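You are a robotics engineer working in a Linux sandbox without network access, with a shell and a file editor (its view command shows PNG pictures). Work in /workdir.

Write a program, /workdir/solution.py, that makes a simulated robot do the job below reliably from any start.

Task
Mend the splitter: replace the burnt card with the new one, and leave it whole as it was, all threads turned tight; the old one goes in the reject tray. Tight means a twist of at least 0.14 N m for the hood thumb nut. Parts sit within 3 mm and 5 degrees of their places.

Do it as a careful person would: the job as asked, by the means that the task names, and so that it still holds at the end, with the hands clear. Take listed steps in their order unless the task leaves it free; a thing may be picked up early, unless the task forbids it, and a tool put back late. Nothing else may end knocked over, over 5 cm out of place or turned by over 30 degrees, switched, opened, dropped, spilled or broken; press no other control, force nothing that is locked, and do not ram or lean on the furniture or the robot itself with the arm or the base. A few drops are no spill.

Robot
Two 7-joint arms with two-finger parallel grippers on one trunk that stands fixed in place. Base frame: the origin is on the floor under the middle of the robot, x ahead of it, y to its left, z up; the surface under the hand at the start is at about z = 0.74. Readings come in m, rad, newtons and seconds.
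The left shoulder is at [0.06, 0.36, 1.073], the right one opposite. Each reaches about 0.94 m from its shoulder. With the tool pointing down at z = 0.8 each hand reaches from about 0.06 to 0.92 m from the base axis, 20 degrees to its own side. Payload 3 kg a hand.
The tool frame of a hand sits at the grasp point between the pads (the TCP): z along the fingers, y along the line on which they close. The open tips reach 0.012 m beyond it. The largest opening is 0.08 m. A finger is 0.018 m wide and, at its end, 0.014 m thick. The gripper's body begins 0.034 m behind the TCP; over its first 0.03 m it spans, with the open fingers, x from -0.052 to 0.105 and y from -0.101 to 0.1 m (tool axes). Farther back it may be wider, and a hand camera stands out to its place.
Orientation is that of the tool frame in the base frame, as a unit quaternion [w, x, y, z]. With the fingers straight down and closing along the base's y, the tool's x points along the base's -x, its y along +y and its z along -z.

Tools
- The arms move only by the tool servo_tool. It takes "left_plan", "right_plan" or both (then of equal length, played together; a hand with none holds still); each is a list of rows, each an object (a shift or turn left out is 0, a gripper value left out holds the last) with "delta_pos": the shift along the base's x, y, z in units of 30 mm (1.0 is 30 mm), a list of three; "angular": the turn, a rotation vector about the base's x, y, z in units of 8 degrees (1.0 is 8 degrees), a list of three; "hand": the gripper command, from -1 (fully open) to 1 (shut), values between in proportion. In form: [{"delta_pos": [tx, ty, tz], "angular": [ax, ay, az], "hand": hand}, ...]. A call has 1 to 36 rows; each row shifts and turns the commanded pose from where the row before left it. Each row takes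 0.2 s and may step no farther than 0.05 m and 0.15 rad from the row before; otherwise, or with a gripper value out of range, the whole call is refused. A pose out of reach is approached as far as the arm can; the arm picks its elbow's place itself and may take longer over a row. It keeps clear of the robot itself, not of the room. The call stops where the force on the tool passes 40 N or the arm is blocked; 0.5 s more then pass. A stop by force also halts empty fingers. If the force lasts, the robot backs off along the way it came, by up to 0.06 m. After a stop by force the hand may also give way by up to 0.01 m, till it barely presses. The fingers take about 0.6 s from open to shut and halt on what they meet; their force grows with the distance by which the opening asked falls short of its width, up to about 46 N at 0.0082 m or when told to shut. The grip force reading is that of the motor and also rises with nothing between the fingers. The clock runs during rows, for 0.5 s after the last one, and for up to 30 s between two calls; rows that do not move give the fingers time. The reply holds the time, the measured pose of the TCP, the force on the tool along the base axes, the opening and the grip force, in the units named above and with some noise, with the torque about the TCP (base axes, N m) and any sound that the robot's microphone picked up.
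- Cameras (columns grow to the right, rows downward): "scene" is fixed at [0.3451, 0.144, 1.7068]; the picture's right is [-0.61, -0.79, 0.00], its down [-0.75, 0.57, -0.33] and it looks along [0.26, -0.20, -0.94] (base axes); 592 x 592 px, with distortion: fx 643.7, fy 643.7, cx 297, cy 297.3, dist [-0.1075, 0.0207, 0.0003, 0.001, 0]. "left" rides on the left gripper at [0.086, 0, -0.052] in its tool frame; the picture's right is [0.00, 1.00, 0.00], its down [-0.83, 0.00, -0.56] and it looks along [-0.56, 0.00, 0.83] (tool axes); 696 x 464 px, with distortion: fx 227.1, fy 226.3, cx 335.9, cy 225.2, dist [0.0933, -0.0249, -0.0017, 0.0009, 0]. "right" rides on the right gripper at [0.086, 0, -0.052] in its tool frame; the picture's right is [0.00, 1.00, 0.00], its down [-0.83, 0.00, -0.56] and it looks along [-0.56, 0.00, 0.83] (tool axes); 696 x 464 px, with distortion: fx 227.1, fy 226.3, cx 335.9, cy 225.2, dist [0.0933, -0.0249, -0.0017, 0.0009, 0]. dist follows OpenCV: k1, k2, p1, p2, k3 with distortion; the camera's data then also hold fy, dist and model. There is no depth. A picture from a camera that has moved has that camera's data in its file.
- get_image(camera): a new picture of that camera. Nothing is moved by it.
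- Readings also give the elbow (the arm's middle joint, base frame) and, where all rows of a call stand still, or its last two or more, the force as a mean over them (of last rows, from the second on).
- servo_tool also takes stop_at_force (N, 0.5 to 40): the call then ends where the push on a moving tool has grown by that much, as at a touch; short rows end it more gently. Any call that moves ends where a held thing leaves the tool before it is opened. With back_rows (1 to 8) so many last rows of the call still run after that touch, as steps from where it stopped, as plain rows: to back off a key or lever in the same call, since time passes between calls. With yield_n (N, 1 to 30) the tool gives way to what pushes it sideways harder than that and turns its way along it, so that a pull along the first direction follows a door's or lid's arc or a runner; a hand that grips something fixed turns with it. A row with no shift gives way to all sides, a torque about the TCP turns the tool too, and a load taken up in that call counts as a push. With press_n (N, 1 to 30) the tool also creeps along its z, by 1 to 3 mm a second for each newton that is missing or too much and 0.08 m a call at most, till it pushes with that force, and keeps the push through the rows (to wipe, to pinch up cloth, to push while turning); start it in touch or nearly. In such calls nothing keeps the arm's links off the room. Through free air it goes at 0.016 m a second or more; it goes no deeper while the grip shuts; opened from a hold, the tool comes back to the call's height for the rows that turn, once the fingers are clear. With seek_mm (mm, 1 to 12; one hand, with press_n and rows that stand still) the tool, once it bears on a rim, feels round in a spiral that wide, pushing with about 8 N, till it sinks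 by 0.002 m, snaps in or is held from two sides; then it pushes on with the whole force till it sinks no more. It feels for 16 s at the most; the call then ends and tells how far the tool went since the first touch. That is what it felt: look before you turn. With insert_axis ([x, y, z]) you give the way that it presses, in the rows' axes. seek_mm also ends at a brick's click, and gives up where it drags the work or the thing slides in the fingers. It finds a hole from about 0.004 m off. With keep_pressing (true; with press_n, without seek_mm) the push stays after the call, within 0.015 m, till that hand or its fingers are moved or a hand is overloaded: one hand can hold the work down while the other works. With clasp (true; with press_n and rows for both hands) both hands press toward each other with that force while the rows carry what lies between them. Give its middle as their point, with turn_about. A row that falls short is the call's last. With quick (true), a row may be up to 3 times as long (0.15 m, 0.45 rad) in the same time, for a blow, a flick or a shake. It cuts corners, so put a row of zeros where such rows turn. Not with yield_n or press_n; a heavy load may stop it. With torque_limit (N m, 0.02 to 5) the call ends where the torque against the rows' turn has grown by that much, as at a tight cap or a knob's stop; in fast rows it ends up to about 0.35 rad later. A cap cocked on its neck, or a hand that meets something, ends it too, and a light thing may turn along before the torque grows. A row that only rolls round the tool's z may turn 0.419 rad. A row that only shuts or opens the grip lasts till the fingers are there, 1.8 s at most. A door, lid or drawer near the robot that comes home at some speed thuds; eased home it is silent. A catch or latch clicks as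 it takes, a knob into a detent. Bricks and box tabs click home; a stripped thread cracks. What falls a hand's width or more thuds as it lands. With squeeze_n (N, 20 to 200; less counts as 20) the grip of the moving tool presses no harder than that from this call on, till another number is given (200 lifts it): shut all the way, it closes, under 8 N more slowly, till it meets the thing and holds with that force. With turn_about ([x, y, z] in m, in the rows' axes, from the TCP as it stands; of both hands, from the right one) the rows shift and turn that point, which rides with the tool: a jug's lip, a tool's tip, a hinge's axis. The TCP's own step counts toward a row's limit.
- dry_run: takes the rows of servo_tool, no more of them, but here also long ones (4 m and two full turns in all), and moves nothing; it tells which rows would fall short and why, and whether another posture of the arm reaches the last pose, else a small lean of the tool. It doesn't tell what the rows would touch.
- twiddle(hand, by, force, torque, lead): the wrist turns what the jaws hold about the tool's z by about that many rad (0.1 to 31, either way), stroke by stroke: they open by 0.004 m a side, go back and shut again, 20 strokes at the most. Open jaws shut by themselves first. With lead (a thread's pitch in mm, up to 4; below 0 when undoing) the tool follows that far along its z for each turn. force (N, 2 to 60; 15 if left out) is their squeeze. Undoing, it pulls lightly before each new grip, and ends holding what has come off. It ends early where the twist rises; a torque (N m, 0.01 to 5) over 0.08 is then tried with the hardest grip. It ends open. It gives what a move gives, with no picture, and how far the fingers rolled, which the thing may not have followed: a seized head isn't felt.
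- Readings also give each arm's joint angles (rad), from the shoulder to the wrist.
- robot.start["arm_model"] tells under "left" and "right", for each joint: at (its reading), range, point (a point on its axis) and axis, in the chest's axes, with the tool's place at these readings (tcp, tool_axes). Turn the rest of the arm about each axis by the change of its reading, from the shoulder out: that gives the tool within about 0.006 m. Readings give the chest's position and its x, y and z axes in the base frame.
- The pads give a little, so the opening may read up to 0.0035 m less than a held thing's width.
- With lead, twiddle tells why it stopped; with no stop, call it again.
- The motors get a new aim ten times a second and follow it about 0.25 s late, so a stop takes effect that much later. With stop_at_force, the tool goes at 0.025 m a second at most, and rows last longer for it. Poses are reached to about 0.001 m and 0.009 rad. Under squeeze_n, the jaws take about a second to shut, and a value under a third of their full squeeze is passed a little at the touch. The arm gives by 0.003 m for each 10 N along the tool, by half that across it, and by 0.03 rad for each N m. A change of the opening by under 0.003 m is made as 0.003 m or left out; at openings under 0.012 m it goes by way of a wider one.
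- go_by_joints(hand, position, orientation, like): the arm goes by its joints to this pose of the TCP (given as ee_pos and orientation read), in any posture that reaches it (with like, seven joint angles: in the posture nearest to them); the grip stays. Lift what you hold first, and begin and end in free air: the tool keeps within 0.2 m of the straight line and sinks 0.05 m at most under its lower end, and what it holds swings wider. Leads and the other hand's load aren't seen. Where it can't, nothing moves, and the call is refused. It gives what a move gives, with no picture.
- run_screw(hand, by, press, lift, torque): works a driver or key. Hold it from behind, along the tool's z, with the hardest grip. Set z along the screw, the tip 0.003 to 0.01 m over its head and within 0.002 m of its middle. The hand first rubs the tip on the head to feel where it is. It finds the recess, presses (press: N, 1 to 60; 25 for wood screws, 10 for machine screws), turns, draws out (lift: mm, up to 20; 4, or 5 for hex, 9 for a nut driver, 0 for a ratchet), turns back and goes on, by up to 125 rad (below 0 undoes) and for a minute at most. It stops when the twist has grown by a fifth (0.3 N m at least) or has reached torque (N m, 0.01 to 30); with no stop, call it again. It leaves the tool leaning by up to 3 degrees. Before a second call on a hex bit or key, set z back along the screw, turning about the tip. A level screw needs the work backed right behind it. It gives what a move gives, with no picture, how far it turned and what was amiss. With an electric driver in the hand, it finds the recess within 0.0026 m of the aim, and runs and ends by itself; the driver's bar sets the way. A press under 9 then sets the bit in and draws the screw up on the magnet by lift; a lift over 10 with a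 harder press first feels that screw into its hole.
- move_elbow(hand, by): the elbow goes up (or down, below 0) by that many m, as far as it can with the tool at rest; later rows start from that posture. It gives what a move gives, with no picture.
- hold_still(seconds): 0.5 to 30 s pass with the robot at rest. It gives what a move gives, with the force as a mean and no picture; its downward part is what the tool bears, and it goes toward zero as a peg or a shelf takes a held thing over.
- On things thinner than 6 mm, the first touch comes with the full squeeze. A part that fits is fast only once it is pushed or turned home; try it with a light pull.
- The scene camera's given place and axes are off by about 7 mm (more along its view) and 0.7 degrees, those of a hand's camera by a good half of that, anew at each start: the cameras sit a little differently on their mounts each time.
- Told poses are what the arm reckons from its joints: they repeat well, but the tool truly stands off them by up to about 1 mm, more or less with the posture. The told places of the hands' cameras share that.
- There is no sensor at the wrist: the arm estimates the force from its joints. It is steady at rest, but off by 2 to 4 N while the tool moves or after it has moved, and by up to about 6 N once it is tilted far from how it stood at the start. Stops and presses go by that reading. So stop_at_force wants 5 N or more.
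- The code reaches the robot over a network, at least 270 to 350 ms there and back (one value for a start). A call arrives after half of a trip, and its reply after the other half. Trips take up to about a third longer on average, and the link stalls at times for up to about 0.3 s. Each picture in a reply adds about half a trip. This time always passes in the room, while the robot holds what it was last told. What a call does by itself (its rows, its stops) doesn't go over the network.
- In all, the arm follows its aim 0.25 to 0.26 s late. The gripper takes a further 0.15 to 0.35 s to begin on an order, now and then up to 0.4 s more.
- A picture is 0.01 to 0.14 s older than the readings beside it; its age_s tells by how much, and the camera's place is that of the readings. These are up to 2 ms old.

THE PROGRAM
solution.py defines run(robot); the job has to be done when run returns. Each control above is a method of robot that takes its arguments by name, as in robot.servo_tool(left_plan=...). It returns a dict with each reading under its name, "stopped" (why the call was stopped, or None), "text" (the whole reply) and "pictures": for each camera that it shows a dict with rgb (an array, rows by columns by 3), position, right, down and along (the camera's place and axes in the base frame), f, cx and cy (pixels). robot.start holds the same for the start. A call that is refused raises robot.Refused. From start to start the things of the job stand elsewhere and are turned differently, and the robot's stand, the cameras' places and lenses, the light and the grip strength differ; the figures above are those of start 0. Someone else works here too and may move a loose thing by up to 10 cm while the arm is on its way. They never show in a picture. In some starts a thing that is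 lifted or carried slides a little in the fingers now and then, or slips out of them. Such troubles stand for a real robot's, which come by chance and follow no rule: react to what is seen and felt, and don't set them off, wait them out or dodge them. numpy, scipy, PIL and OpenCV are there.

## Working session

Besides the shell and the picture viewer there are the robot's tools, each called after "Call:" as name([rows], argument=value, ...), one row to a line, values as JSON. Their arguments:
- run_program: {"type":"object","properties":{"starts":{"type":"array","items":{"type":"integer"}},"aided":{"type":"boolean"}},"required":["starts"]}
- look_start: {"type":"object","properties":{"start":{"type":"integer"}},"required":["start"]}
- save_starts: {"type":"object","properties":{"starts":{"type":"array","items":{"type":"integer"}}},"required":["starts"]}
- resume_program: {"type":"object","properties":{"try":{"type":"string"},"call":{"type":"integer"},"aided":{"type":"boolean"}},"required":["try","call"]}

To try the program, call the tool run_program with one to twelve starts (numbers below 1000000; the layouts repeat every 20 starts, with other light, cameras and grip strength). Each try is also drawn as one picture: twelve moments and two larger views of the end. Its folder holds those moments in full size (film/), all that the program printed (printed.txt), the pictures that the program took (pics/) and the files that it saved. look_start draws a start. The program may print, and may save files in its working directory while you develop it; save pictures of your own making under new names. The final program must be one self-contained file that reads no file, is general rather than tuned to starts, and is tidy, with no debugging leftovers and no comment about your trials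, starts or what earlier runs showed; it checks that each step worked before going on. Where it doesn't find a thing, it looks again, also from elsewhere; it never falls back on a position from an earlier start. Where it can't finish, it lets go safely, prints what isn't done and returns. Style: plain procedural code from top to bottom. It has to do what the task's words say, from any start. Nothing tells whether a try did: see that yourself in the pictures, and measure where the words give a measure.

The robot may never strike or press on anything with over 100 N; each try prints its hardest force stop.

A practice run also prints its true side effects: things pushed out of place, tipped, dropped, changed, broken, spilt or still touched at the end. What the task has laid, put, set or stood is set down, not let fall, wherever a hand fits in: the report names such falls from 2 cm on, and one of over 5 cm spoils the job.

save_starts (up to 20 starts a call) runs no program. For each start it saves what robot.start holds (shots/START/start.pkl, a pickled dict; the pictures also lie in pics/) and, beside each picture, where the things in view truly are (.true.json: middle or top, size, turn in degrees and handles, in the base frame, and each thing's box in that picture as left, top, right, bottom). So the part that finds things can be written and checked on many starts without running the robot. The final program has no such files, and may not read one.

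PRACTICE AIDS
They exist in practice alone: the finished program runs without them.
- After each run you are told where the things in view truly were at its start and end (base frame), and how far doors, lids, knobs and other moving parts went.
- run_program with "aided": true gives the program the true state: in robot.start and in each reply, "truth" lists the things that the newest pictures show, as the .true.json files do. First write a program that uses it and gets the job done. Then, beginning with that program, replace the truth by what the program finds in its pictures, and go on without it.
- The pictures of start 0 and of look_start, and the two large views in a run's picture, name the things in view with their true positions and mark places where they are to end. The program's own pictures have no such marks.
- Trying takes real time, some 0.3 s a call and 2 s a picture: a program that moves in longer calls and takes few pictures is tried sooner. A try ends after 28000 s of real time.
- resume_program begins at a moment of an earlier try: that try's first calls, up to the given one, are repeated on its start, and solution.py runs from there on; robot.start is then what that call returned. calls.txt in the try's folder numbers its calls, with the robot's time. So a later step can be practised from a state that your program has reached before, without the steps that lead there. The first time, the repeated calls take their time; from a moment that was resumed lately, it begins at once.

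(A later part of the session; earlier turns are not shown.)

```bash
cd /workdir; for s in 0 1 2 4 5 6 12 13 14 15 17 19; do echo == $s; sed -n '1,/> refit_hood/p' runs/017_start$s/log.txt | grep -E "EV|ELBOW" | grep -v "heard: pop" | sed -E 's/ Mz=[-0-9.]+//; s/; the commanded pose.*//; s/the right tool went since the first touch/went/; s/it sank and bears again, or is held from two sides/sank/' | cut -c1-230; done; sed -n '/> pick_hood/,$p' runs/017_start1/log.txt | grep -A14 "> refit_hood" | cut -c1-200
```

```text
== 0
 120.8    ELBOW left [0.3159, 0.4321, 1.2619] [616.7 126.  861.5]r[ -0.2   0.5 153.5]
 121.9    ELBOW left [0.316, 0.4299, 1.2639] [614.4 124.2 861.2]r[ -0.3  -0.2 153.9]
 130.7    ELBOW left [0.312, 0.422, 1.271] [614.7 125.  861.8]r[ -0.2   0.  165.3]
 131.7    ELBOW left [0.312, 0.422, 1.271] [615.2 126.  861.8]r[ -0.2  -0.2 165.5]
 140.6    ELBOW left [0.3109, 0.4169, 1.274] [615.3 124.8 862.1]r[ -0.2  -0.5 166.4]
 141.6    ELBOW left [0.312, 0.4192, 1.273] [615.6 125.1 861.6]r[  0.3   0.3 166.9]
 150.3    ELBOW left [0.308, 0.4109, 1.2789] [615.4 125.2 862.5]r[ -0.2   0.  166.9]
 151.4    ELBOW left [0.309, 0.411, 1.278] [615.6 125.3 861.5]r[  0.    0.  167.5]
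 420.7    ELBOW right [0.268, -0.4142, 1.319] [ 662.  -186.9  907.4]r[-18.1 -18.2  88.8]
 422.4    ELBOW right [0.3171, -0.4121, 1.268] [ 661.1 -186.2  811.6]r[-17.8 -18.2  89. ]
 487.0    EV r p=[614.7  69.7 838.5]r[ 0.  -0.1  0.3] F=[-4.7, -5.8, 22.7] w=0.0007 g=45.9 {'press_n': 28} ['heard: snap']
== 1
  89.8    ELBOW right [0.2969, -0.1622, 1.178] [644.9 161.3 907.2]r[ -0.1   0.  -11.9]
  90.8    ELBOW right [0.2979, -0.162, 1.1791] [644.9 161.2 905.1]r[ -0.1   0.  -11.7]
  92.1    ELBOW right [0.2969, -0.162, 1.1791] [644.9 161.2 905.3]r[ -0.1   0.  -11.7]
  95.6    ELBOW right [0.2949, -0.1721, 1.199] [664.7 120.7 904.3]r[  0.1  -0.1 -54.4]
  96.9    ELBOW right [0.2949, -0.1721, 1.199] [664.8 120.7 904.5]r[  0.1  -0.1 -54.4]
 101.6    ELBOW right [0.318, -0.199, 1.1932] [665.1 120.4 907.1]r[-0.1  0.2 77.4]
 102.6    ELBOW right [0.318, -0.1989, 1.1919] [664.6 120.9 904.5]r[ 0.   0.2 77.2]
 103.8    ELBOW right [0.318, -0.1989, 1.1919] [664.7 120.9 904.7]r[ 0.   0.2 77.1]
 107.6    ELBOW right [0.328, -0.2221, 1.1991] [655.1 120.3 914.4]r[  0.   -0.7 163.6]
 108.8    ELBOW right [0.328, -0.2221, 1.1991] [654.7 120.7 914.3]r[  0.2  -0.7 163.4]
 130.0    ELBOW left [0.3209, 0.442, 1.252] [665.9 177.  861.5]r[ -0.2   0.  160.5]
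 131.0    ELBOW left [0.321, 0.4409, 1.252] [664.8 176.4 861.7]r[ -0.2   0.  160.9]
 139.6    ELBOW left [0.319, 0.4338, 1.258] [664.6 176.1 862.6]r[  0.2   0.2 172.3]
 140.6    ELBOW left [0.319, 0.434, 1.257] [665.7 176.9 861.8]r[  0.2   0.3 172.9]
 149.4    ELBOW left [0.3182, 0.433, 1.2598] [665.  177.2 862.5]r[ -0.3   0.2 174. ]
 150.4    ELBOW left [0.3191, 0.4321, 1.259] [665.3 176.8 860.9]r[ -0.2   0.  174.4]
 159.2    ELBOW left [0.318, 0.431, 1.26] [665.3 176.6 862.2]r[  0.   -0.5 173.9]
 160.3    ELBOW left [0.3191, 0.431, 1.259] [665.3 177.  861. ]r[  0.7   0.2 174.4]
 169.0    ELBOW left [0.318, 0.4311, 1.2601] [665.  177.3 862.1]r[  0.   -0.2 174.6]
 170.0    ELBOW left [0.3179, 0.4301, 1.2599] [665.  176.9 861.4]r[  0.   -0.2 174.8]
 178.4    ELBOW left [0.317, 0.4309, 1.262] [664.1 176.4 862.5]r[ -0.3   0.  174.2]
 179.3    ELBOW left [0.318, 0.431, 1.26] [665.2 176.9 861.4]r[  0.5   0.5 174.8]
 188.0    ELBOW left [0.3171, 0.4248, 1.2641] [664.7 176.3 862.3]r[  0.5   0.2 175.3]
 189.0    ELBOW left [0.3169, 0.4251, 1.263] [665.4 176.9 861.1]r[  0.5   0.2 175.6]
 197.5    ELBOW left [0.315, 0.4171, 1.269] [665.  176.5 862.7]r[  0.   -0.2 176.1]
 198.6    ELBOW left [0.315, 0.4171, 1.269] [665.5 177.  861.3]r[  0.   -0.2 176.7]
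 207.4    ELBOW left [0.3141, 0.4168, 1.27] [665.1 177.  862.7]r[ -0.2  -0.4 176.3]
 208.5    ELBOW left [0.3149, 0.4169, 1.269] [665.2 176.6 861.3]r[  0.5   0.4 176.9]
 399.5    ELBOW right [0.3271, -0.2109, 1.189] [664.2 121.6 905.7]r[ 0.2 -0.2 19.6]
 401.4    ELBOW right [0.3271, -0.2109, 1.189] [664.2 121.6 905.8]r[ 0.2 -0.2 19.6]
 403.9    ELBOW right [0.323, -0.207, 1.1911] [664.8 120.3 906.1]r[ 0.2 -0.1 -0.3]
 405.1    ELBOW right [0.3298, -0.206, 1.174] [664.3 121.3 867.7]r[ 0.2 -0.1 -0.3]
 406.5    ELBOW right [0.3308, -0.206, 1.1691] [664.8 120.4 857.6]r[ 0.1  0.  -0.5]
 407.9    ELBOW right [0.333, -0.2041, 1.1619] [665.2 120.7 845.3]r[ 0.1  0.  -0.5]
 409.2    ELBOW right [0.3328, -0.2028, 1.1592] [664.8 120.9 837.7]r[ 0.1  0.  -0.5]
 410.6    ELBOW right [0.3328, -0.2028, 1.1592] [665.  120.4 837.7]r[ 0.   0.  -0.5]
 412.4    ELBOW right [0.3321, -0.2039, 1.1652] [665.2 120.7 849.1]r[ 0.1  0.  -0.5]
 414.1    ELBOW right [0.3241, -0.208, 1.19] [665.1 120.3 906.7]r[ 0.1  0.  -0.5]
 468.0    ELBOW right [0.327, -0.2099, 1.1879] [664.9 120.1 907.4]r[-0.2  0.  19.5]
 469.2    ELBOW right [0.326, -0.2111, 1.1887] [664.6 120.3 907.1]r[-0.1 -0.1 19.5]
 471.2    ELBOW right [0.323, -0.2069, 1.1901] [664.9 121.3 906.7]r[ 0.3  0.1 -0.2]
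 477.8    ELBOW right [0.329, -0.208, 1.179] [664.4 120.7 879.1]r[ 0.2  0.1 -0.6]
 479.2    ELBOW right [0.33, -0.2058, 1.173] [663.9 120.8 865.9]r[ 0.2  0.1 -0.6]
 480.4    ELBOW right [0.331, -0.205, 1.1701] [663.7 121.1 856.4]r[-0.2 -0.2 -0.6]
 481.7    ELBOW right [0.332, -0.2041, 1.1659] [664.3 120.3 849.5]r[-0.2 -0.3 -0.6]
 484.3    ELBOW right [0.3321, -0.2028, 1.1619] [663.8 120.7 839.6]r[-0.2 -0.2 -0.6]
 485.6    ELBOW right [0.3319, -0.2029, 1.1611] [663.9 120.7 839.5]r[-0.1 -0.3 -0.6]
 486.8    ELBOW right [0.333, -0.2021, 1.159] [664.  120.8 838.3]r[-0.1 -0.2 -0.6]
 486.8    EV r p=[664.  120.8 838.3]r[-0.1 -0.2 -0.6] F=[-9.4, -6.6, 22.4] w=0.0007 g=43.7 {'press_n': 28} ['heard: snap']
 489.1    ELBOW right [0.332, -0.202, 1.1599] [664.  120.4 838.4]r[-0.3 -0.1 -0.6]
 491.1    ELBOW right [0.3309, -0.2032, 1.167] [663.9 120.5 851. ]r[-0.3  0.  -0.5]
 492.6  ELBOW right [0.323, -0.2059, 1.1901] [664.7 120.5 906. ]r[-0.3  0.  -0.5]
== 2
 114.2    ELBOW left [0.2948, 0.4411, 1.285] [615.  176.  862.4]r[ -0.3   0.  160.1]
 115.2    ELBOW left [0.2948, 0.4411, 1.285] [615.1 176.5 862. ]r[ -0.2   0.2 160.7]
 123.8    ELBOW left [0.291, 0.429, 1.2929] [615.  177.1 863. ]r[  0.   -0.3 171.9]
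 124.8    ELBOW left [0.292, 0.4289, 1.2918] [615.3 176.8 861.7]r[  0.   -0.3 172.1]
 133.1    ELBOW left [0.2919, 0.4281, 1.293] [614.8 176.  861.9]r[  0.3   0.2 173.2]
 134.0    ELBOW left [0.2919, 0.4281, 1.293] [615.7 176.6 862. ]r[  0.3   0.2 173.6]
 142.8    ELBOW left [0.2889, 0.421, 1.2981] [615.8 176.5 863. ]r[ -0.5   0.3 173.6]
 143.8    ELBOW left [0.2891, 0.42, 1.2979] [614.5 176.7 861.6]r[ -0.2  -0.2 174.2]
 152.4    ELBOW left [0.287, 0.4142, 1.3009] [614.9 177.1 863.2]r[ -0.2  -0.3 174.6]
 153.3    ELBOW left [0.289, 0.4138, 1.3] [615.4 176.2 862.3]r[  0.7   0.2 175.1]
 458.4    EV r p=[613.3 120.8 838. ]r[-0.1 -0.3 -0.3] F=[-3.1, -4.5, 23.0] w=0.0009 g=45.0 {'press_n': 28} ['heard: snap']
== 4
 117.8    ELBOW left [0.2961, 0.4449, 1.2819] [615.1 176.5 861.7]r[ -0.2   0.2 160. ]
 118.9    ELBOW left [0.2961, 0.4449, 1.2819] [615.1 176.5 861.8]r[ -0.3   0.2 160.5]
 127.7    ELBOW left [0.2941, 0.438, 1.2871] [616.3 176.7 862.3]r[  0.    0.3 170.9]
 128.7    ELBOW left [0.2949, 0.4372, 1.2868] [615.7 176.8 861.5]r[  0.    0.2 171.4]
 137.4    ELBOW left [0.2908, 0.428, 1.293] [615.  176.4 862.9]r[ -0.3  -0.3 172.4]
 138.4    ELBOW left [0.292, 0.4299, 1.2921] [615.2 177.  861.6]r[  0.5   0.3 172.9]
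 146.9    ELBOW left [0.292, 0.4299, 1.2919] [615.4 176.4 862.5]r[  0.    0.  172.8]
 148.0    ELBOW left [0.2921, 0.429, 1.292] [615.5 176.8 862.4]r[  0.    0.  173.2]
 156.7    ELBOW left [0.29, 0.4241, 1.2959] [615.7 177.7 862.6]r[  0.    0.2 173.2]
 157.8    ELBOW left [0.2911, 0.4229, 1.2951] [615.8 176.3 861.7]r[  0.    0.2 173.8]
 166.3    ELBOW left [0.2911, 0.422, 1.296] [615.5 176.1 862.1]r[  0.5  -0.2 173.7]
 167.4    ELBOW left [0.2921, 0.4258, 1.294] [615.4 176.7 861.7]r[  0.3  -0.3 174. ]
 176.2    ELBOW left [0.2891, 0.4222, 1.297] [615.  177.2 862.9]r[ -0.2   0.2 173.5]
 177.3    ELBOW left [0.2899, 0.4209, 1.296] [615.9 176.3 861.6]r[  0.    0.2 174. ]
 185.8    ELBOW left [0.2899, 0.4209, 1.2969] [615.3 176.7 863.4]r[  0.3  -0.2 174. ]
 186.9    ELBOW left [0.2901, 0.4201, 1.296] [615.8 176.6 861.8]r[  0.5  -0.2 174.4]
 195.4    ELBOW left [0.288, 0.4159, 1.2999] [615.9 176.7 862.9]r[ -0.2   0.2 174.7]
 196.5    ELBOW left [0.289, 0.416, 1.3] [616.2 177.  861.8]r[  0.    0.4 175.3]
 476.0    EV r p=[614.3 120.9 838.6]r[ 0.1 -0.1  0. ] F=[-7.3, -5.0, 22.6] w=0.0009 g=39.1 {'press_n': 28} ['heard: snap']
== 5
 116.7    ELBOW left [0.3159, 0.433, 1.2621] [615.6 126.3 861.8]r[ -0.2   0.2 153.2]
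 117.8    ELBOW left [0.3159, 0.433, 1.2621] [615.5 126.3 861.5]r[ -0.2   0.2 153.7]
 126.6    ELBOW left [0.312, 0.4219, 1.2711] [615.1 126.2 862.4]r[  0.2   0.  165.1]
 127.7    ELBOW left [0.312, 0.4219, 1.2711] [615.2 126.2 862.4]r[  0.3   0.  165.7]
 136.4    ELBOW left [0.3111, 0.418, 1.2741] [615.3 125.6 863.1]r[  0.3   0.2 167.3]
 137.5    ELBOW left [0.3109, 0.4171, 1.2739] [615.6 125.8 862. ]r[  0.   -0.5 167.4]
 146.0    ELBOW left [0.3102, 0.416, 1.2748] [615.5 125.5 862.7]r[ -0.2  -0.3 167.1]
 147.1    ELBOW left [0.3102, 0.416, 1.2748] [615.5 125.8 861.8]r[  0.   -0.3 167.7]
 156.0    ELBOW left [0.309, 0.412, 1.2779] [615.3 125.7 862.3]r[  0.   -0.2 167.8]
 157.0    ELBOW left [0.3089, 0.4112, 1.278] [615.3 126.1 862.2]r[  0.2  -0.2 168.4]
 474.3    EV r p=[614.3  70.7 840. ]r[ 0.  -0.2 -0.1] F=[-2.4, -4.2, 16.2] w=0.0007 g=51.6 {'press_n': 28} []
 493.8    EV r p=[614.7  70.3 839.9]r[ 0.5  0.2 -0.2] F=[-0.4, -1.1, 13.6] w=0.0007 g=51.6 {'press_n': 28} []
 513.1    EV r p=[614.5  70.5 839.8]r[-0.1  0.  -0.2] F=[-2.5, -2.4, 15.8] w=0.0007 g=51.8 {'press_n': 28} []
 532.6    EV r p=[614.1  70.3 838.7]r[-0.1  0.1 -0.3] F=[-4.7, -4.5, 13.9] w=0.0007 g=52.1 {'press_n': 28} ['heard: snap']
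== 6
  78.1    ELBOW right [0.3002, -0.1679, 1.1829] [643.5 159.4 908.2]r[ -0.1   0.  -11.9]
  79.2    ELBOW right [0.301, -0.1678, 1.1821] [644.8 159.1 905.7]r[  0.   -0.1 -11.7]
  80.5    ELBOW right [0.301, -0.1678, 1.1821] [644.8 159.2 905.6]r[  0.   -0.1 -11.7]
  90.0    ELBOW right [0.3211, -0.2049, 1.1942] [664.1 118.9 907.9]r[ 0.   0.2 77.5]
  91.1    ELBOW right [0.321, -0.2039, 1.1932] [664.  119.  905.4]r[ 0.   0.2 77.2]
  92.3    ELBOW right [0.321, -0.2039, 1.1932] [664.  119.  905.5]r[ 0.   0.2 77.2]
  95.9    ELBOW right [0.332, -0.2291, 1.197] [653.9 119.6 915.5]r[ -0.5  -0.3 163.6]
  97.2    ELBOW right [0.332, -0.2291, 1.197] [654.  119.6 915.6]r[ -0.5  -0.3 163.2]
 119.8    ELBOW left [0.3199, 0.4399, 1.2539] [663.7 174.5 861.8]r[ -0.3   0.3 161.2]
 120.8    ELBOW left [0.3211, 0.4379, 1.254] [665.  174.9 861.8]r[  0.   -0.5 161.9]
 129.5    ELBOW left [0.319, 0.4341, 1.2581] [664.8 175.3 862.8]r[  0.2   0.  172.5]
 130.6    ELBOW left [0.3189, 0.433, 1.2581] [664.7 175.3 862.7]r[  0.2  -0.2 172.8]
 139.2    ELBOW left [0.318, 0.4319, 1.259] [664.6 175.3 863.7]r[  0.2  -0.2 173.3]
 140.3    ELBOW left [0.3191, 0.4309, 1.259] [665.  174.7 862.5]r[  0.2  -0.2 173.7]
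 148.8    ELBOW left [0.3191, 0.4318, 1.259] [664.9 174.9 863.2]r[  0.3  -0.3 173.3]
 149.8    ELBOW left [0.319, 0.432, 1.258] [664.7 175.  862.3]r[  0.3  -0.2 173.9]
 158.4    ELBOW left [0.3171, 0.4289, 1.262] [664.5 175.1 863.3]r[ -0.5   0.  174. ]
 159.4    ELBOW left [0.3179, 0.4289, 1.261] [664.4 174.8 862.2]r[  0.3   0.3 174.6]
 168.1    ELBOW left [0.3149, 0.4209, 1.2671] [664.2 175.7 863.1]r[ -0.2   0.  175.4]
 169.2    ELBOW left [0.316, 0.4201, 1.267] [664.4 173.9 861.9]r[ -0.2   0.  176. ]
 178.1    ELBOW left [0.3149, 0.418, 1.2681] [664.6 174.5 862.9]r[  0.2   0.  176.1]
 179.1    ELBOW left [0.3149, 0.418, 1.2681] [664.5 175.3 862. ]r[  0.2   0.  176.3]
 187.8    ELBOW left [0.314, 0.4172, 1.2697] [664.6 175.5 864.1]r[ -0.2   0.4 176.6]
 188.8    ELBOW left [0.3152, 0.4169, 1.27] [664.9 175.3 862.2]r[ -0.2   0.5 177.1]
 197.8    ELBOW left [0.3149, 0.4161, 1.2689] [665.5 174.6 862.8]r[  0.5  -0.4 176.1]
 198.9    ELBOW left [0.314, 0.4168, 1.2701] [664.4 175.6 863. ]r[  0.    0.4 176.6]
 330.4    EV l p=[604.4 358.9 907.8]r[ -0.3  -0.4 -90.3] F=[1.1, 0.2, -1.3] w=0.0 g=36.9 {} ['heard: thud', 'stopped in row 17 (left hand): the held thing left the tool
 410.2    ELBOW right [0.331, -0.219, 1.188] [662.9 119.1 909.1]r[ 0.1  0.  19.9]
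 411.4    ELBOW right [0.331, -0.219, 1.188] [663.1 119.6 908. ]r[ 0.1 -0.2 20. ]
 413.9    ELBOW right [0.328, -0.2139, 1.19] [663.9 119.8 907.7]r[ 0.1 -0.2 -0.1]
 415.2    ELBOW right [0.3321, -0.211, 1.1751] [663.2 120.8 869.3]r[ 0.2 -0.2 -0.1]
 416.6    ELBOW right [0.334, -0.21, 1.1702] [663.6 120.4 858.5]r[ 0.1 -0.1 -0.1]
 418.0    ELBOW right [0.335, -0.2091, 1.1639] [664.4 119.2 846.7]r[ 0.1 -0.1 -0.6]
 419.4    ELBOW right [0.336, -0.2079, 1.16] [664.3 119.7 838.4]r[ 0.1 -0.1 -0.6]
 420.9    ELBOW right [0.336, -0.2079, 1.16] [664.2 119.7 838.6]r[ 0.1 -0.1 -0.5]
 422.8    ELBOW right [0.3339, -0.209, 1.1659] [664.4 120.3 851.3]r[ 0.1 -0.1 -0.6]
 424.4    ELBOW right [0.3289, -0.215, 1.1881] [664.5 119.7 906.7]r[ 0.1 -0.1 -0.6]
 479.9    ELBOW right [0.3311, -0.2172, 1.1849] [664.4 120.4 907. ]r[ 0.1  0.  19.7]
 481.2    ELBOW right [0.3308, -0.2171, 1.1862] [664.4 120.2 907.3]r[ 0.1 -0.1 19.7]
 483.2    ELBOW right [0.3271, -0.2109, 1.187] [664.2 120.6 907.2]r[-0.5  0.  -0.2]
 490.2    ELBOW right [0.3297, -0.21, 1.1781] [662.2 120.7 878.6]r[-0.5  0.  -0.6]
 491.7    ELBOW right [0.332, -0.211, 1.1751] [662.8 120.3 865. ]r[ 0.1 -0.5 -0.6]
 492.9    ELBOW right [0.3329, -0.2102, 1.1711] [662.4 120.3 855.7]r[ 0.1 -0.5 -0.6]
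 494.2    ELBOW right [0.3341, -0.21, 1.1679] [662.4 120.1 849.5]r[ 0.1 -0.5 -0.6]
 496.5    ELBOW right [0.335, -0.2082, 1.1623] [662.6 119.9 839.9]r[ 0.1 -0.1 -0.5]
 497.7    ELBOW right [0.335, -0.2072, 1.1599] [662.4 120.4 838.7]r[ 0.1 -0.1 -0.5]
 497.7    EV r p=[662.4 120.4 838.7]r[ 0.1 -0.1 -0.5] F=[-7.8, -9.1, 21.7] w=0.0008 g=48.1 {'press_n': 28} ['heard: snap']
 500.1    ELBOW right [0.335, -0.2072, 1.161] [662.5 120.  838.6]r[ 0.   0.1 -0.5]
 502.1    ELBOW right [0.333, -0.2089, 1.1689] [662.4 119.7 850.3]r[ 0.  -0.3 -0.3]
 503.6  ELBOW right [0.3248, -0.2121, 1.1939] [662.1 119.9 908.4]r[ 0.  -0.3 -0.3]
== 12
  73.7    ELBOW right [0.3281, -0.221, 1.1972] [725.5  40.8 931.3]r[ 0.1  0.  -8.3]
  74.9    ELBOW right [0.3281, -0.221, 1.199] [725.9  40.5 930.5]r[ 0.2 -0.1 -8.3]
  81.4    ELBOW right [0.3209, -0.1828, 1.1572] [696.6 110.8 908.2]r[ -0.3   0.2 -11.8]
  82.5    ELBOW right [0.3209, -0.1828, 1.1572] [696.3 111.  905.1]r[ -0.2   0.3 -11.5]
  83.8    ELBOW right [0.3209, -0.1828, 1.1572] [696.3 111.  905.3]r[ -0.2   0.3 -11.5]
  86.5    ELBOW right [0.3221, -0.1951, 1.177] [716.3  70.2 907.2]r[ -0.1   0.  -54.6]
  87.5    ELBOW right [0.3221, -0.195, 1.1763] [716.2  70.1 904.7]r[ -0.1   0.  -54.4]
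  88.9    ELBOW right [0.3221, -0.195, 1.1763] [716.3  70.1 905. ]r[ -0.1   0.  -54.4]
  93.7    ELBOW right [0.3372, -0.2179, 1.1729] [716.1  70.1 905.7]r[-0.1  0.  77.5]
  94.7    ELBOW right [0.3368, -0.218, 1.1721] [716.   70.3 905.2]r[ 0.  -0.1 77.2]
  96.0    ELBOW right [0.3368, -0.218, 1.1721] [716.   70.3 905.3]r[ 0.  -0.1 77.2]
  99.6    ELBOW right [0.3439, -0.2381, 1.1791] [706.6  71.  915.1]r[ -0.5   0.3 163.2]
 100.9    ELBOW right [0.3439, -0.2379, 1.1779] [706.5  70.8 914.8]r[ -0.3   0.3 163. ]
 244.0    ELBOW left [0.3642, 0.315, 1.183] [715.5  14.8 861.5]r[  0.3  -0.2 156.7]
 245.2    ELBOW left [0.3642, 0.315, 1.183] [715.8  14.5 861.7]r[  0.2  -0.3 156.9]
< truncated lines 181-190 >
...left [0.362, 0.3109, 1.1878] [715.2  14.2 862.1]r[  0.   -0.3 166.7]
 303.9    ELBOW left [0.3609, 0.3108, 1.1889] [715.5  14.3 863. ]r[ -0.3  -0.5 165.9]
 304.9    ELBOW left [0.362, 0.312, 1.1879] [715.6  14.6 862.9]r[  0.2   0.5 166.4]
 313.5    ELBOW left [0.3611, 0.3111, 1.188] [715.   14.8 863.4]r[  0.3  -0.2 165.7]
 314.6    ELBOW left [0.3622, 0.312, 1.188] [716.2  14.7 862.5]r[  0.2   0.5 166.4]
 323.2    ELBOW left [0.362, 0.3111, 1.1881] [716.4  14.2 864.1]r[  0.2   0.  166.4]
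 324.2    ELBOW left [0.3623, 0.3111, 1.187] [716.1  15.4 861.8]r[  0.2   0.2 167.1]
 342.0    EV l p=[656.4 310.3 763.6]r[  0.    0.  -89.7] F=[-2.5, -0.3, 2.2] w=0.019 g=50.0 {'stop_at_force': 6} ['stopped in row 13 (left hand): the force on the tool passed its limit at 40 N (the readings are from after the stop
 396.0    ELBOW right [0.344, -0.227, 1.1649] [716.3  70.8 907.8]r[ 0.5  0.2 20. ]
 397.2    ELBOW right [0.3431, -0.2271, 1.166] [716.2  71.3 907.7]r[ 0.3  0.1 20.2]
 399.9    ELBOW right [0.3411, -0.2239, 1.1701] [715.9  70.4 907.8]r[0.  0.  0.1]
 401.1    ELBOW right [0.345, -0.2221, 1.1541] [715.7  70.6 868.2]r[0.  0.1 0.2]
 402.6    ELBOW right [0.3459, -0.2208, 1.1501] [716.2  70.4 859.1]r[0.1 0.  0.2]
 404.1    ELBOW right [0.3479, -0.2241, 1.1431] [715.2  70.1 847.2]r[0.  0.  0.2]
 405.5    ELBOW right [0.349, -0.2231, 1.139] [715.8  69.7 838.6]r[ 0.   0.  -0.3]
 407.0    ELBOW right [0.349, -0.2231, 1.139] [715.7  70.2 838.7]r[ 0.1  0.  -0.2]
 408.9    ELBOW right [0.3479, -0.2239, 1.1451] [715.9  69.5 850.6]r[ 0.   0.  -0.5]
 410.6    ELBOW right [0.3409, -0.2261, 1.17] [715.5  69.2 907.3]r[ 0.   0.  -0.3]
 441.9    ELBOW right [0.362, -0.3379, 1.196] [ 808.7 -186.4  908.1]r[0.3 0.1 0. ]
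 443.2    ELBOW right [0.362, -0.3379, 1.196] [ 808.7 -186.3  907.9]r[0.2 0.1 0.1]
 445.0    ELBOW right [0.362, -0.3379, 1.196] [ 808.7 -186.3  908. ]r[0.2 0.1 0.1]
 467.8    ELBOW right [0.3421, -0.2261, 1.1669] [715.7  69.4 908.2]r[-0.2  0.1 20. ]
 469.0    ELBOW right [0.3422, -0.2258, 1.1681] [715.6  69.3 907.8]r[-0.2  0.1 19.8]
 471.3    ELBOW right [0.34, -0.2237, 1.172] [715.4  69.5 906.8]r[-0.2 -0.3  0.1]
 478.2    ELBOW right [0.3419, -0.2229, 1.164] [715.3  69.5 878.4]r[-0.2 -0.8 -0.5]
 479.7    ELBOW right [0.3461, -0.2261, 1.1569] [714.5  69.9 865.6]r[-0.1 -0.8  0.1]
 480.9    ELBOW right [0.3473, -0.2261, 1.154] [714.4  69.4 856.5]r[-0.1 -0.8  0.1]
 482.2    ELBOW right [0.347, -0.2251, 1.15] [714.7  69.7 849.9]r[-0.1 -0.8  0.1]
 484.6    ELBOW right [0.348, -0.225, 1.1461] [714.4  69.8 840.3]r[ 0.1 -0.8  0.1]
 485.8    ELBOW right [0.3479, -0.2239, 1.143] [714.6  70.3 838.8]r[ 0.3 -0.7  0. ]
 485.8    EV r p=[714.6  70.3 838.8]r[ 0.3 -0.7  0. ] F=[-8.0, -3.3, 22.0] w=0.0007 g=50.2 {'press_n': 28} ['heard: snap']
 488.1    ELBOW right [0.348, -0.2241, 1.145] [714.6  70.2 838.8]r[ 0.2 -0.6  0. ]
 490.2    ELBOW right [0.347, -0.2258, 1.1519] [714.8  69.1 851.5]r[ 0.2 -0.7  0. ]
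 491.8  ELBOW right [0.3399, -0.2281, 1.1759] [715.1  68.7 906.7]r[ 0.2 -0.6  0. ]
== 13
 120.4    ELBOW left [0.2971, 0.445, 1.2809] [615.4 174.8 862.2]r[ -0.5  -0.3 159.3]
 121.4    ELBOW left [0.297, 0.446, 1.2801] [615.  175.3 862.4]r[  0.3   0.  159.6]
 130.5    ELBOW left [0.295, 0.441, 1.285] [614.7 176.1 862.5]r[  0.2   0.  170.4]
 131.6    ELBOW left [0.295, 0.4401, 1.285] [615.1 175.1 862.5]r[  0.2   0.  170.9]
 140.2    ELBOW left [0.292, 0.434, 1.2901] [614.7 174.8 864.2]r[ -0.3  -0.2 172.4]
 141.2    ELBOW left [0.294, 0.4349, 1.288] [615.3 175.8 861.9]r[  0.5   0.2 173. ]
 149.9    ELBOW left [0.2921, 0.4302, 1.2921] [615.  175.6 862.8]r[  0.    0.  172.9]
 151.0    ELBOW left [0.2921, 0.429, 1.2921] [615.  175.8 861.9]r[  0.2   0.  173.3]
 159.8    ELBOW left [0.291, 0.4261, 1.294] [615.9 176.1 862.5]r[  0.   -0.2 173.6]
 160.8    ELBOW left [0.291, 0.4261, 1.294] [615.1 175.4 862.1]r[ -0.2  -0.2 173.9]
 169.6    ELBOW left [0.2888, 0.42, 1.298] [615.2 175.4 863.6]r[ -0.2   0.3 173.6]
 170.8    ELBOW left [0.2898, 0.4201, 1.2972] [614.9 175.4 862. ]r[  0.2   0.3 174.2]
 179.6    ELBOW left [0.2888, 0.4179, 1.2982] [615.1 175.7 863.4]r[  0.5   0.2 174. ]
 180.7    ELBOW left [0.289, 0.4171, 1.2991] [615.  175.8 862.3]r[ -0.2  -0.2 174.5]
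 189.3    ELBOW left [0.2869, 0.4131, 1.3019] [614.5 176.1 863.2]r[ -0.4   0.4 176.2]
 190.4    ELBOW left [0.2871, 0.4111, 1.302] [614.8 175.5 862. ]r[ -0.2  -0.4 176.4]
 199.2    ELBOW left [0.2881, 0.411, 1.3021] [615.5 175.6 863.2]r[  0.5   0.  175.5]
 485.5    EV r p=[613.3 120.1 838.6]r[ 0.2 -0.6  0.1] F=[-7.6, -6.2, 23.5] w=0.0007 g=45.3 {'press_n': 28} ['heard: snap']
== 14
 120.7    ELBOW left [0.333, 0.412, 1.245] [664.9 126.3 861.9]r[ -0.2  -0.2 157.6]
 121.7    ELBOW left [0.3319, 0.412, 1.2462] [664.5 126.6 861.8]r[ -0.2  -0.2 158.3]
 399.1    ELBOW right [0.3429, -0.25, 1.1942] [663.4  70.2 844.8]r[-0.2 -0.1 -0.5]
 400.4    ELBOW right [0.3441, -0.249, 1.19] [663.8  71.3 837.9]r[-0.2 -0.1 -0.5]
 401.8    ELBOW right [0.345, -0.2499, 1.19] [664.2  70.2 837.8]r[ 0.2  0.1 -0.6]
 403.7    ELBOW right [0.3421, -0.251, 1.1959] [663.6  70.9 849.6]r[ 0.3  0.1 -0.5]
 477.1    ELBOW right [0.341, -0.2489, 1.198] [662.8  71.  847.8]r[ 0.1 -0.2 -0.5]
 479.6    ELBOW right [0.344, -0.2511, 1.1919] [662.8  70.7 839. ]r[ 0.  -0.1 -0.5]
 481.4    ELBOW right [0.3441, -0.25, 1.1919] [662.8  70.7 839.1]r[ 0.1 -0.1 -0.5]
 482.8    ELBOW right [0.3442, -0.249, 1.1909] [663.1  71.4 838.7]r[ 0.  -0.2 -0.2]
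 482.8    EV r p=[663.1  71.4 838.7]r[ 0.  -0.2 -0.2] F=[-7.7, -6.8, 18.8] w=0.0007 g=46.8 {'press_n': 28} []
 484.7    ELBOW right [0.3419, -0.25, 1.196] [662.7  70.9 846.6]r[-0.1 -0.3 -0.3]
 498.0    ELBOW right [0.3409, -0.2501, 1.199] [663.4  70.9 855.1]r[ 0.   0.3 -0.6]
 499.2    ELBOW right [0.3422, -0.2489, 1.1949] [663.5  70.7 847.6]r[ 0.   0.3 -0.6]
 501.7    ELBOW right [0.3432, -0.2479, 1.1921] [663.   70.6 839. ]r[ 0.   0.3 -0.6]
 503.3    ELBOW right [0.3432, -0.2479, 1.1921] [663.   70.7 839. ]r[ 0.   0.3 -0.6]
 504.6    ELBOW right [0.3431, -0.2469, 1.1909] [663.4  71.1 838.7]r[ 0.   0.2 -0.6]
 504.6    EV r p=[663.4  71.1 838.7]r[ 0.   0.2 -0.6] F=[-9.1, -5.0, 18.6] w=0.0007 g=46.7 {'press_n': 28} []
 506.4    ELBOW right [0.341, -0.2479, 1.1961] [663.2  70.3 846.3]r[ 0.   0.3 -0.6]
 521.1    ELBOW right [0.339, -0.2471, 1.199] [662.7  70.7 848.5]r[-0.2 -0.1 -0.6]
 523.3    ELBOW right [0.341, -0.2451, 1.194] [662.6  71.  839.2]r[-0.2 -0.1 -0.6]
 524.9    ELBOW right [0.341, -0.2451, 1.194] [662.6  71.  839.1]r[-0.2 -0.1 -0.6]
 526.2    ELBOW right [0.3409, -0.2439, 1.1929] [663.1  71.5 838.8]r[-0.3 -0.2 -0.6]
 526.2    EV r p=[663.1  71.5 838.8]r[-0.3 -0.2 -0.6] F=[-6.5, -6.0, 19.7] w=0.0007 g=47.1 {'press_n': 28} []
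 528.1    ELBOW right [0.3391, -0.245, 1.1979] [663.1  70.7 846.4]r[-0.2 -0.1 -0.6]
 542.6    ELBOW right [0.3388, -0.245, 1.1988] [663.3  71.3 848.1]r[ 0.   0.  -0.1]
 544.6    ELBOW right [0.339, -0.244, 1.1968] [663.6  71.2 843.9]r[ 0.   0.  -0.1]
 546.2    ELBOW right [0.339, -0.244, 1.1968] [663.5  71.1 843.6]r[ 0.   0.  -0.1]
 549.5    ELBOW right [0.339, -0.2429, 1.195] [663.1  70.6 837.8]r[-0.2 -0.1 -0.6]
 549.5    EV r p=[663.1  70.6 837.8]r[-0.2 -0.1 -0.6] F=[-1.7, -2.7, 1.3] w=0.0007 g=46.7 {'press_n': 28, 'seek_mm': 2} ['went: [-0.0004, -0.0005, -0.0057]', 'heard: snap', 'stopped in row 2 (right hand): sank
 551.0    ELBOW right [0.3399, -0.2411, 1.1931] [663.7  70.7 836.9]r[-0.3  0.3 -0.6]
== 15
 115.6    ELBOW left [0.299, 0.4571, 1.2729] [615.7 176.6 861.9]r[ -0.3   0.2 157.3]
 116.6    ELBOW left [0.299, 0.4571, 1.2729] [615.3 176.5 861.9]r[ -0.2   0.2 157.7]
 125.1    ELBOW left [0.296, 0.4479, 1.2811] [614.3 176.5 863.2]r[  0.2   0.3 169.3]
 126.1    ELBOW left [0.2972, 0.4459, 1.281] [615.2 175.8 861.5]r[ -0.3  -0.3 169.8]
 134.5    ELBOW left [0.295, 0.4419, 1.2838] [614.9 176.4 862.2]r[ -0.5  -0.5 170.4]
 135.5    ELBOW left [0.2961, 0.4429, 1.2831] [615.  176.1 862.1]r[  0.3   0.  171.1]
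 143.7    ELBOW left [0.2941, 0.4359, 1.2881] [615.2 176.  862.6]r[ -0.2  -0.3 171.2]
 144.7    ELBOW left [0.2939, 0.438, 1.2869] [614.8 176.8 861.4]r[  0.7   0.2 171.7]
 153.1    ELBOW left [0.295, 0.44, 1.2858] [614.5 177.1 862. ]r[  0.5   0.  171.7]
 154.1    ELBOW left [0.2951, 0.439, 1.2861] [615.4 176.8 862. ]r[  0.5   0.  172.1]
 162.3    ELBOW left [0.292, 0.433, 1.291] [615.1 176.5 863.3]r[  0.3   0.2 171.9]
 163.3    ELBOW left [0.2929, 0.4318, 1.29] [615.  176.8 861.7]r[  0.5   0.2 172.5]
 171.9    ELBOW left [0.2901, 0.423, 1.296] [615.1 175.9 862.4]r[  0.3  -0.2 173.3]
 173.0    ELBOW left [0.2901, 0.4239, 1.2959] [614.9 176.2 861.7]r[ -0.2   0.7 174. ]
 182.3    ELBOW left [0.2892, 0.4211, 1.2971] [614.2 176.  862.4]r[ -0.2   0.  174.7]
 184.1    ELBOW left [0.2898, 0.4211, 1.2972] [615.8 176.7 861.7]r[ -0.3   0.  174.7]
 192.8    ELBOW left [0.2891, 0.42, 1.298] [615.2 176.5 862.7]r[ -0.5   0.  174. ]
 193.8    ELBOW left [0.2889, 0.4209, 1.297] [614.7 177.1 861.6]r[  0.    0.3 174.2]
 389.2    ELBOW right [0.3321, -0.229, 1.1971] [615.5 120.3 837.7]r[-0.2 -0.3 -0.5]
 390.4    ELBOW right [0.3319, -0.228, 1.1961] [615.  120.6 837.3]r[-0.3  0.  -0.5]
 468.0    ELBOW right [0.3319, -0.2301, 1.1979] [613.6 120.8 839.3]r[-0.2 -0.1 -0.5]
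 469.2    ELBOW right [0.3318, -0.2291, 1.1979] [613.4 120.9 839.2]r[-0.1 -0.1 -0.5]
 470.4    ELBOW right [0.3318, -0.2291, 1.197] [613.8 120.9 838.3]r[ 0.   0.1 -0.6]
 470.4    EV r p=[613.8 120.9 838.3]r[ 0.   0.1 -0.6] F=[-3.9, -5.7, 23.6] w=0.0006 g=49.9 {'press_n': 28} ['heard: snap']
 472.4    ELBOW right [0.3318, -0.2291, 1.197] [613.8 120.8 838.3]r[ 0.   0.1 -0.6]
== 17
 120.1    ELBOW left [0.3338, 0.4141, 1.242] [665.1 126.2 860.7]r[  0.3   0.  157.3]
 121.2    ELBOW left [0.3329, 0.4139, 1.2441] [665.  125.7 860.9]r[ -0.3   0.2 157.7]
 395.5    ELBOW right [0.3401, -0.2499, 1.1991] [665.   70.7 857.2]r[0.1 0.1 0.2]
 397.0    ELBOW right [0.342, -0.2481, 1.1941] [664.6  70.8 845.1]r[0.1 0.2 0.2]
 398.3    ELBOW right [0.3441, -0.2501, 1.19] [664.5  70.3 837.5]r[ 0.  -0.3 -0.2]
 399.8    ELBOW right [0.3441, -0.2501, 1.19] [664.5  70.6 837.4]r[ 0.1 -0.2 -0.1]
 401.7    ELBOW right [0.342, -0.2512, 1.1959] [664.7  70.  848.6]r[ 0.1 -0.2 -0.2]
 477.4    ELBOW right [0.3421, -0.249, 1.1941] [662.9  71.  840.4]r[ 0.  -0.6  0.3]
 478.7    ELBOW right [0.343, -0.248, 1.1921] [663.1  71.3 838.5]r[ 0.  -0.7  0.2]
 478.7    EV r p=[663.1  71.3 838.5]r[ 0.  -0.7  0.2] F=[-6.4, -4.3, 16.9] w=0.0007 g=53.1 {'press_n': 28} []
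 480.5    ELBOW right [0.3401, -0.249, 1.1992] [663.4  71.1 849. ]r[ 0.  -0.7  0.3]
 497.5    ELBOW right [0.3409, -0.2472, 1.1949] [662.8  70.6 838.5]r[ 0.  -0.8  0.3]
 499.1    ELBOW right [0.341, -0.2459, 1.1951] [662.8  70.7 838.5]r[ 0.  -0.8  0.3]
 500.3    ELBOW right [0.341, -0.2459, 1.1951] [663.   71.5 838.1]r[ 0.1 -1.   0.2]
 500.3    EV r p=[663.   71.5 838.1]r[ 0.1 -1.   0.2] F=[-6.1, -3.5, 20.4] w=0.0007 g=52.8 {'press_n': 28} []
 502.1    ELBOW right [0.34, -0.2449, 1.1947] [662.9  70.9 837.3]r[-0.1 -0.5  0.2]
 502.1    EV r p=[662.9  70.9 837.3]r[-0.1 -0.5  0.2] F=[6.6, 3.8, -14.3] w=0.0007 g=53.3 {} ['heard: snap']
 519.0    ELBOW right [0.3391, -0.245, 1.198] [663.7  69.9 845.8]r[-0.1 -0.2  0. ]
 520.3    ELBOW right [0.339, -0.2438, 1.1971] [663.4  70.5 843.5]r[-0.2 -0.3 -0.1]
 520.3    EV r p=[663.4  70.5 843.5]r[-0.2 -0.3 -0.1] F=[-7.3, -4.4, 17.9] w=0.0007 g=52.8 {'press_n': 28} []
 536.5    ELBOW right [0.337, -0.2431, 1.1999] [663.1  71.9 847.6]r[-0.2 -0.5  0. ]
 538.4    ELBOW right [0.3377, -0.2418, 1.198] [662.8  71.8 843.6]r[-0.2 -0.5  0. ]
 540.0    ELBOW right [0.3377, -0.2418, 1.198] [662.8  71.7 843.5]r[-0.2 -0.5  0. ]
 543.3    ELBOW right [0.3381, -0.2411, 1.1959] [662.6  70.6 837.2]r[-0.2 -0.3  0.3]
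 543.3    EV r p=[662.6  70.6 837.2]r[-0.2 -0.3  0.3] F=[-1.0, -1.5, 2.1] w=0.0007 g=53.1 {'press_n': 28, 'seek_mm': 2} ['went: [-0.0005, -0.0011, -0.0064]', 'heard: snap', 'stopped in row 2 (right hand): sank
 544.7    ELBOW right [0.3381, -0.2411, 1.1959] [662.6  70.6 837.1]r[-0.1 -0.3  0.3]
== 19
 121.6    ELBOW left [0.301, 0.4598, 1.2702] [614.4 175.1 860.7]r[  0.   -0.2 156.7]
 122.6    ELBOW left [0.3009, 0.4589, 1.27] [614.9 174.5 861. ]r[ -0.2  -0.3 156.9]
 130.9    ELBOW left [0.299, 0.451, 1.277] [614.8 174.7 861.7]r[  0.   -0.2 168.5]
 131.9    ELBOW left [0.299, 0.451, 1.277] [614.8 174.6 861.7]r[  0.   -0.2 168.6]
 140.2    ELBOW left [0.2971, 0.4491, 1.279] [614.9 174.9 862.2]r[ -0.2   0.3 169.6]
 141.3    ELBOW left [0.2981, 0.4492, 1.279] [613.9 174.7 860.9]r[ -0.2   0.3 170. ]
 150.3    ELBOW left [0.297, 0.4449, 1.2809] [614.4 174.7 861.5]r[  0.3   0.  169.8]
 151.3    ELBOW left [0.297, 0.4449, 1.2809] [614.2 174.5 861.2]r[  0.2   0.  170.2]
 159.7    ELBOW left [0.2959, 0.442, 1.2843] [614.  174.5 862.3]r[  0.2   0.2 170.5]
 160.8    ELBOW left [0.2961, 0.4411, 1.284] [614.8 175.7 860.7]r[ -0.3  -0.3 171.1]
 168.9    ELBOW left [0.2959, 0.4402, 1.284] [614.2 175.3 861.5]r[  0.3  -0.3 171.3]
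 169.9    ELBOW left [0.2949, 0.441, 1.285] [614.6 175.1 861.8]r[ -0.3   0.3 171.6]
 178.5    ELBOW left [0.295, 0.4389, 1.2861] [614.  174.3 862.5]r[  0.    0.  171.4]
 179.6    ELBOW left [0.2959, 0.4391, 1.2851] [615.3 174.5 861.5]r[  0.2   0.2 172. ]
 188.3    ELBOW left [0.2939, 0.4401, 1.2861] [614.8 175.  863.1]r[ -0.7  -0.2 171.3]
 189.3    ELBOW left [0.2961, 0.4412, 1.2841] [614.8 175.2 860.7]r[  0.    0.3 171.7]
 198.0    ELBOW left [0.294, 0.434, 1.2889] [614.6 175.  861.9]r[  0.2   0.2 172.2]
 199.0    ELBOW left [0.2943, 0.4339, 1.288] [615.1 175.1 861.4]r[  0.2   0.3 172.5]
 476.1    EV r p=[612.7 120.6 837.9]r[-0.2 -0.2 -0.2] F=[-7.0, -7.0, 22.2] w=0.0006 g=44.6 {'press_n': 28} ['heard: snap']
 496.1  > refit_hood [684.9 361.  802.8]r[-0.  -0.  -0.1] call 256
 496.1    > pick_hood [684.9 361.  802.8]r[-0.  -0.  -0.1] call 256
 498.9      pic 32 call 259 left [0.266, 0.354, 1.3261] card[665, 117, 819]y-90t0 pot[1070, 510, 789]y90t0
 498.9      = fit_hood 0.0200 -> 1.00:[684.6 360.7 800.8]r[-1.2  0.2 -0.2] 
 498.9      = locate left the hood 0.0800 -> [684.6 360.7 800.8]r[-1.2  0.2 -0.2] 
 506.0      = lower left -> True l p=[683.8 360.5 784.3]r[ -0.   -0.3 -90.2] F=[2.2, -0.8, -0.9] Mz=-0.01 w=0.0798 g=0.1
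 508.4      = grip left -> None l p=[683.7 360.5 784.1]r[ -0.   -0.1 -90.2] F=[0.9, -0.2, 1.3] Mz=-0.09 w=0.0556 g=44.3
 510.1      EV l p=[684.1 360.8 835.1]r[  0.1  -0.4 -90.2] F=[-0.1, 0.5, -2.6] Mz=-0.02 w=0.042 g=0.0 {} ['stopped in row 6 (left hand): the held thing left the tool; the commanded pose is now the mea
 510.1    < pick_hood -> None l p=[684.1 360.8 835.1]r[  0.1  -0.4 -90.2] F=[-0.1, 0.5, -2.6] Mz=-0.02 w=0.042 g=0.0
 510.1    > lower_hood . call 265
 515.4      pic 33 call 269 left [0.1781, 0.3042, 1.3719] hood[684, 361, 777]y-90t0
 515.4      = locate left the chassis -> [664.3 120.6 794.8]r[-0.  -0.  -0.5] 
 518.7      pic 34 call 272 left [0.272, 0.291, 1.311]
 518.7      = fit_hood 0.0150 -> None 
 518.7    < lower_hood -> False l p=[664.2 120.5 906.8]r[ -0.1  -0.  -90.3] F=[-0.5, 0.9, -0.4] Mz=0.0 w=0.0 g=32.9
```

```bash
cd /workdir && grep -A12 "> lower_hood" runs/017_start0/log.txt | cut -c1-200; n=$(grep -A3 "> lower_hood" runs/017_start0/log.txt | grep -m1 -o "pic [0-9]*" | cut -d' ' -f2); m=$(grep -A3 "> refit_hood" runs/017_start1/log.txt | grep -m1 -o "pic [0-9]*" | cut -d' ' -f2); python dev/mont.py runs/017_start0/snap_$(printf %03d $n).pkl runs/017_start1/snap_$(printf %03d $m).pkl -o tmp/m.png
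```

```text
 511.7    > lower_hood . call 262
 515.5      pic 32 call 265 left [0.159, 0.2941, 1.377] hood[464, 70, 898]y-74t0(in l [1.  0.  8.3])
 515.5      > survey left . [615.4  68.8 794.9]r[-0.  -0.   0.1] call 265
 522.8        pic 33 call 268 left [0.183, 0.285, 1.366] hood[575, 69, 997]y0t0(in l [0.7 0.5 7.7])
 529.4        pic 34 call 271 left [0.1562, 0.325, 1.3831] hood[574, 189, 997]y0t0(in l [1.4 0.1 7.8])
 537.0        pic 35 call 274 left [0.2141, 0.2371, 1.3331] hood[574, -51, 997]y0t0(in l [1.5 0.2 7.8])
 544.2        pic 36 call 277 left [0.1111, 0.3239, 1.394] hood[464, 69, 996]y0t0(in l [1.5 0.3 8.5])
 552.5        pic 37 call 280 left [0.1989, 0.285, 1.3591] hood[595, 70, 997]y-90t0(in l [1.1 0.  7.6])
 563.3        pic 38 call 283 left [0.187, 0.266, 1.3589] hood[595, 67, 997]y90t0(in l [1.7 0.4 7.9])
 563.3      < survey -> None 
 563.3  > let_go call 283
 584.3    = touch left 0.2529 -> True l p=[595.1  68.4 874.2]r[-0.3 -0.1 90.4] F=[-0.4, 1.0, 0.7] Mz=-0.06 w=0.0559 g=45.3
 585.7    = grip left 0.0699 -> None l p=[595.1  68.4 874.2]r[-0.3 -0.3 90.4] F=[-0.1, 0.9, -0.2] Mz=-0.07 w=0.0697 g=0.1
```

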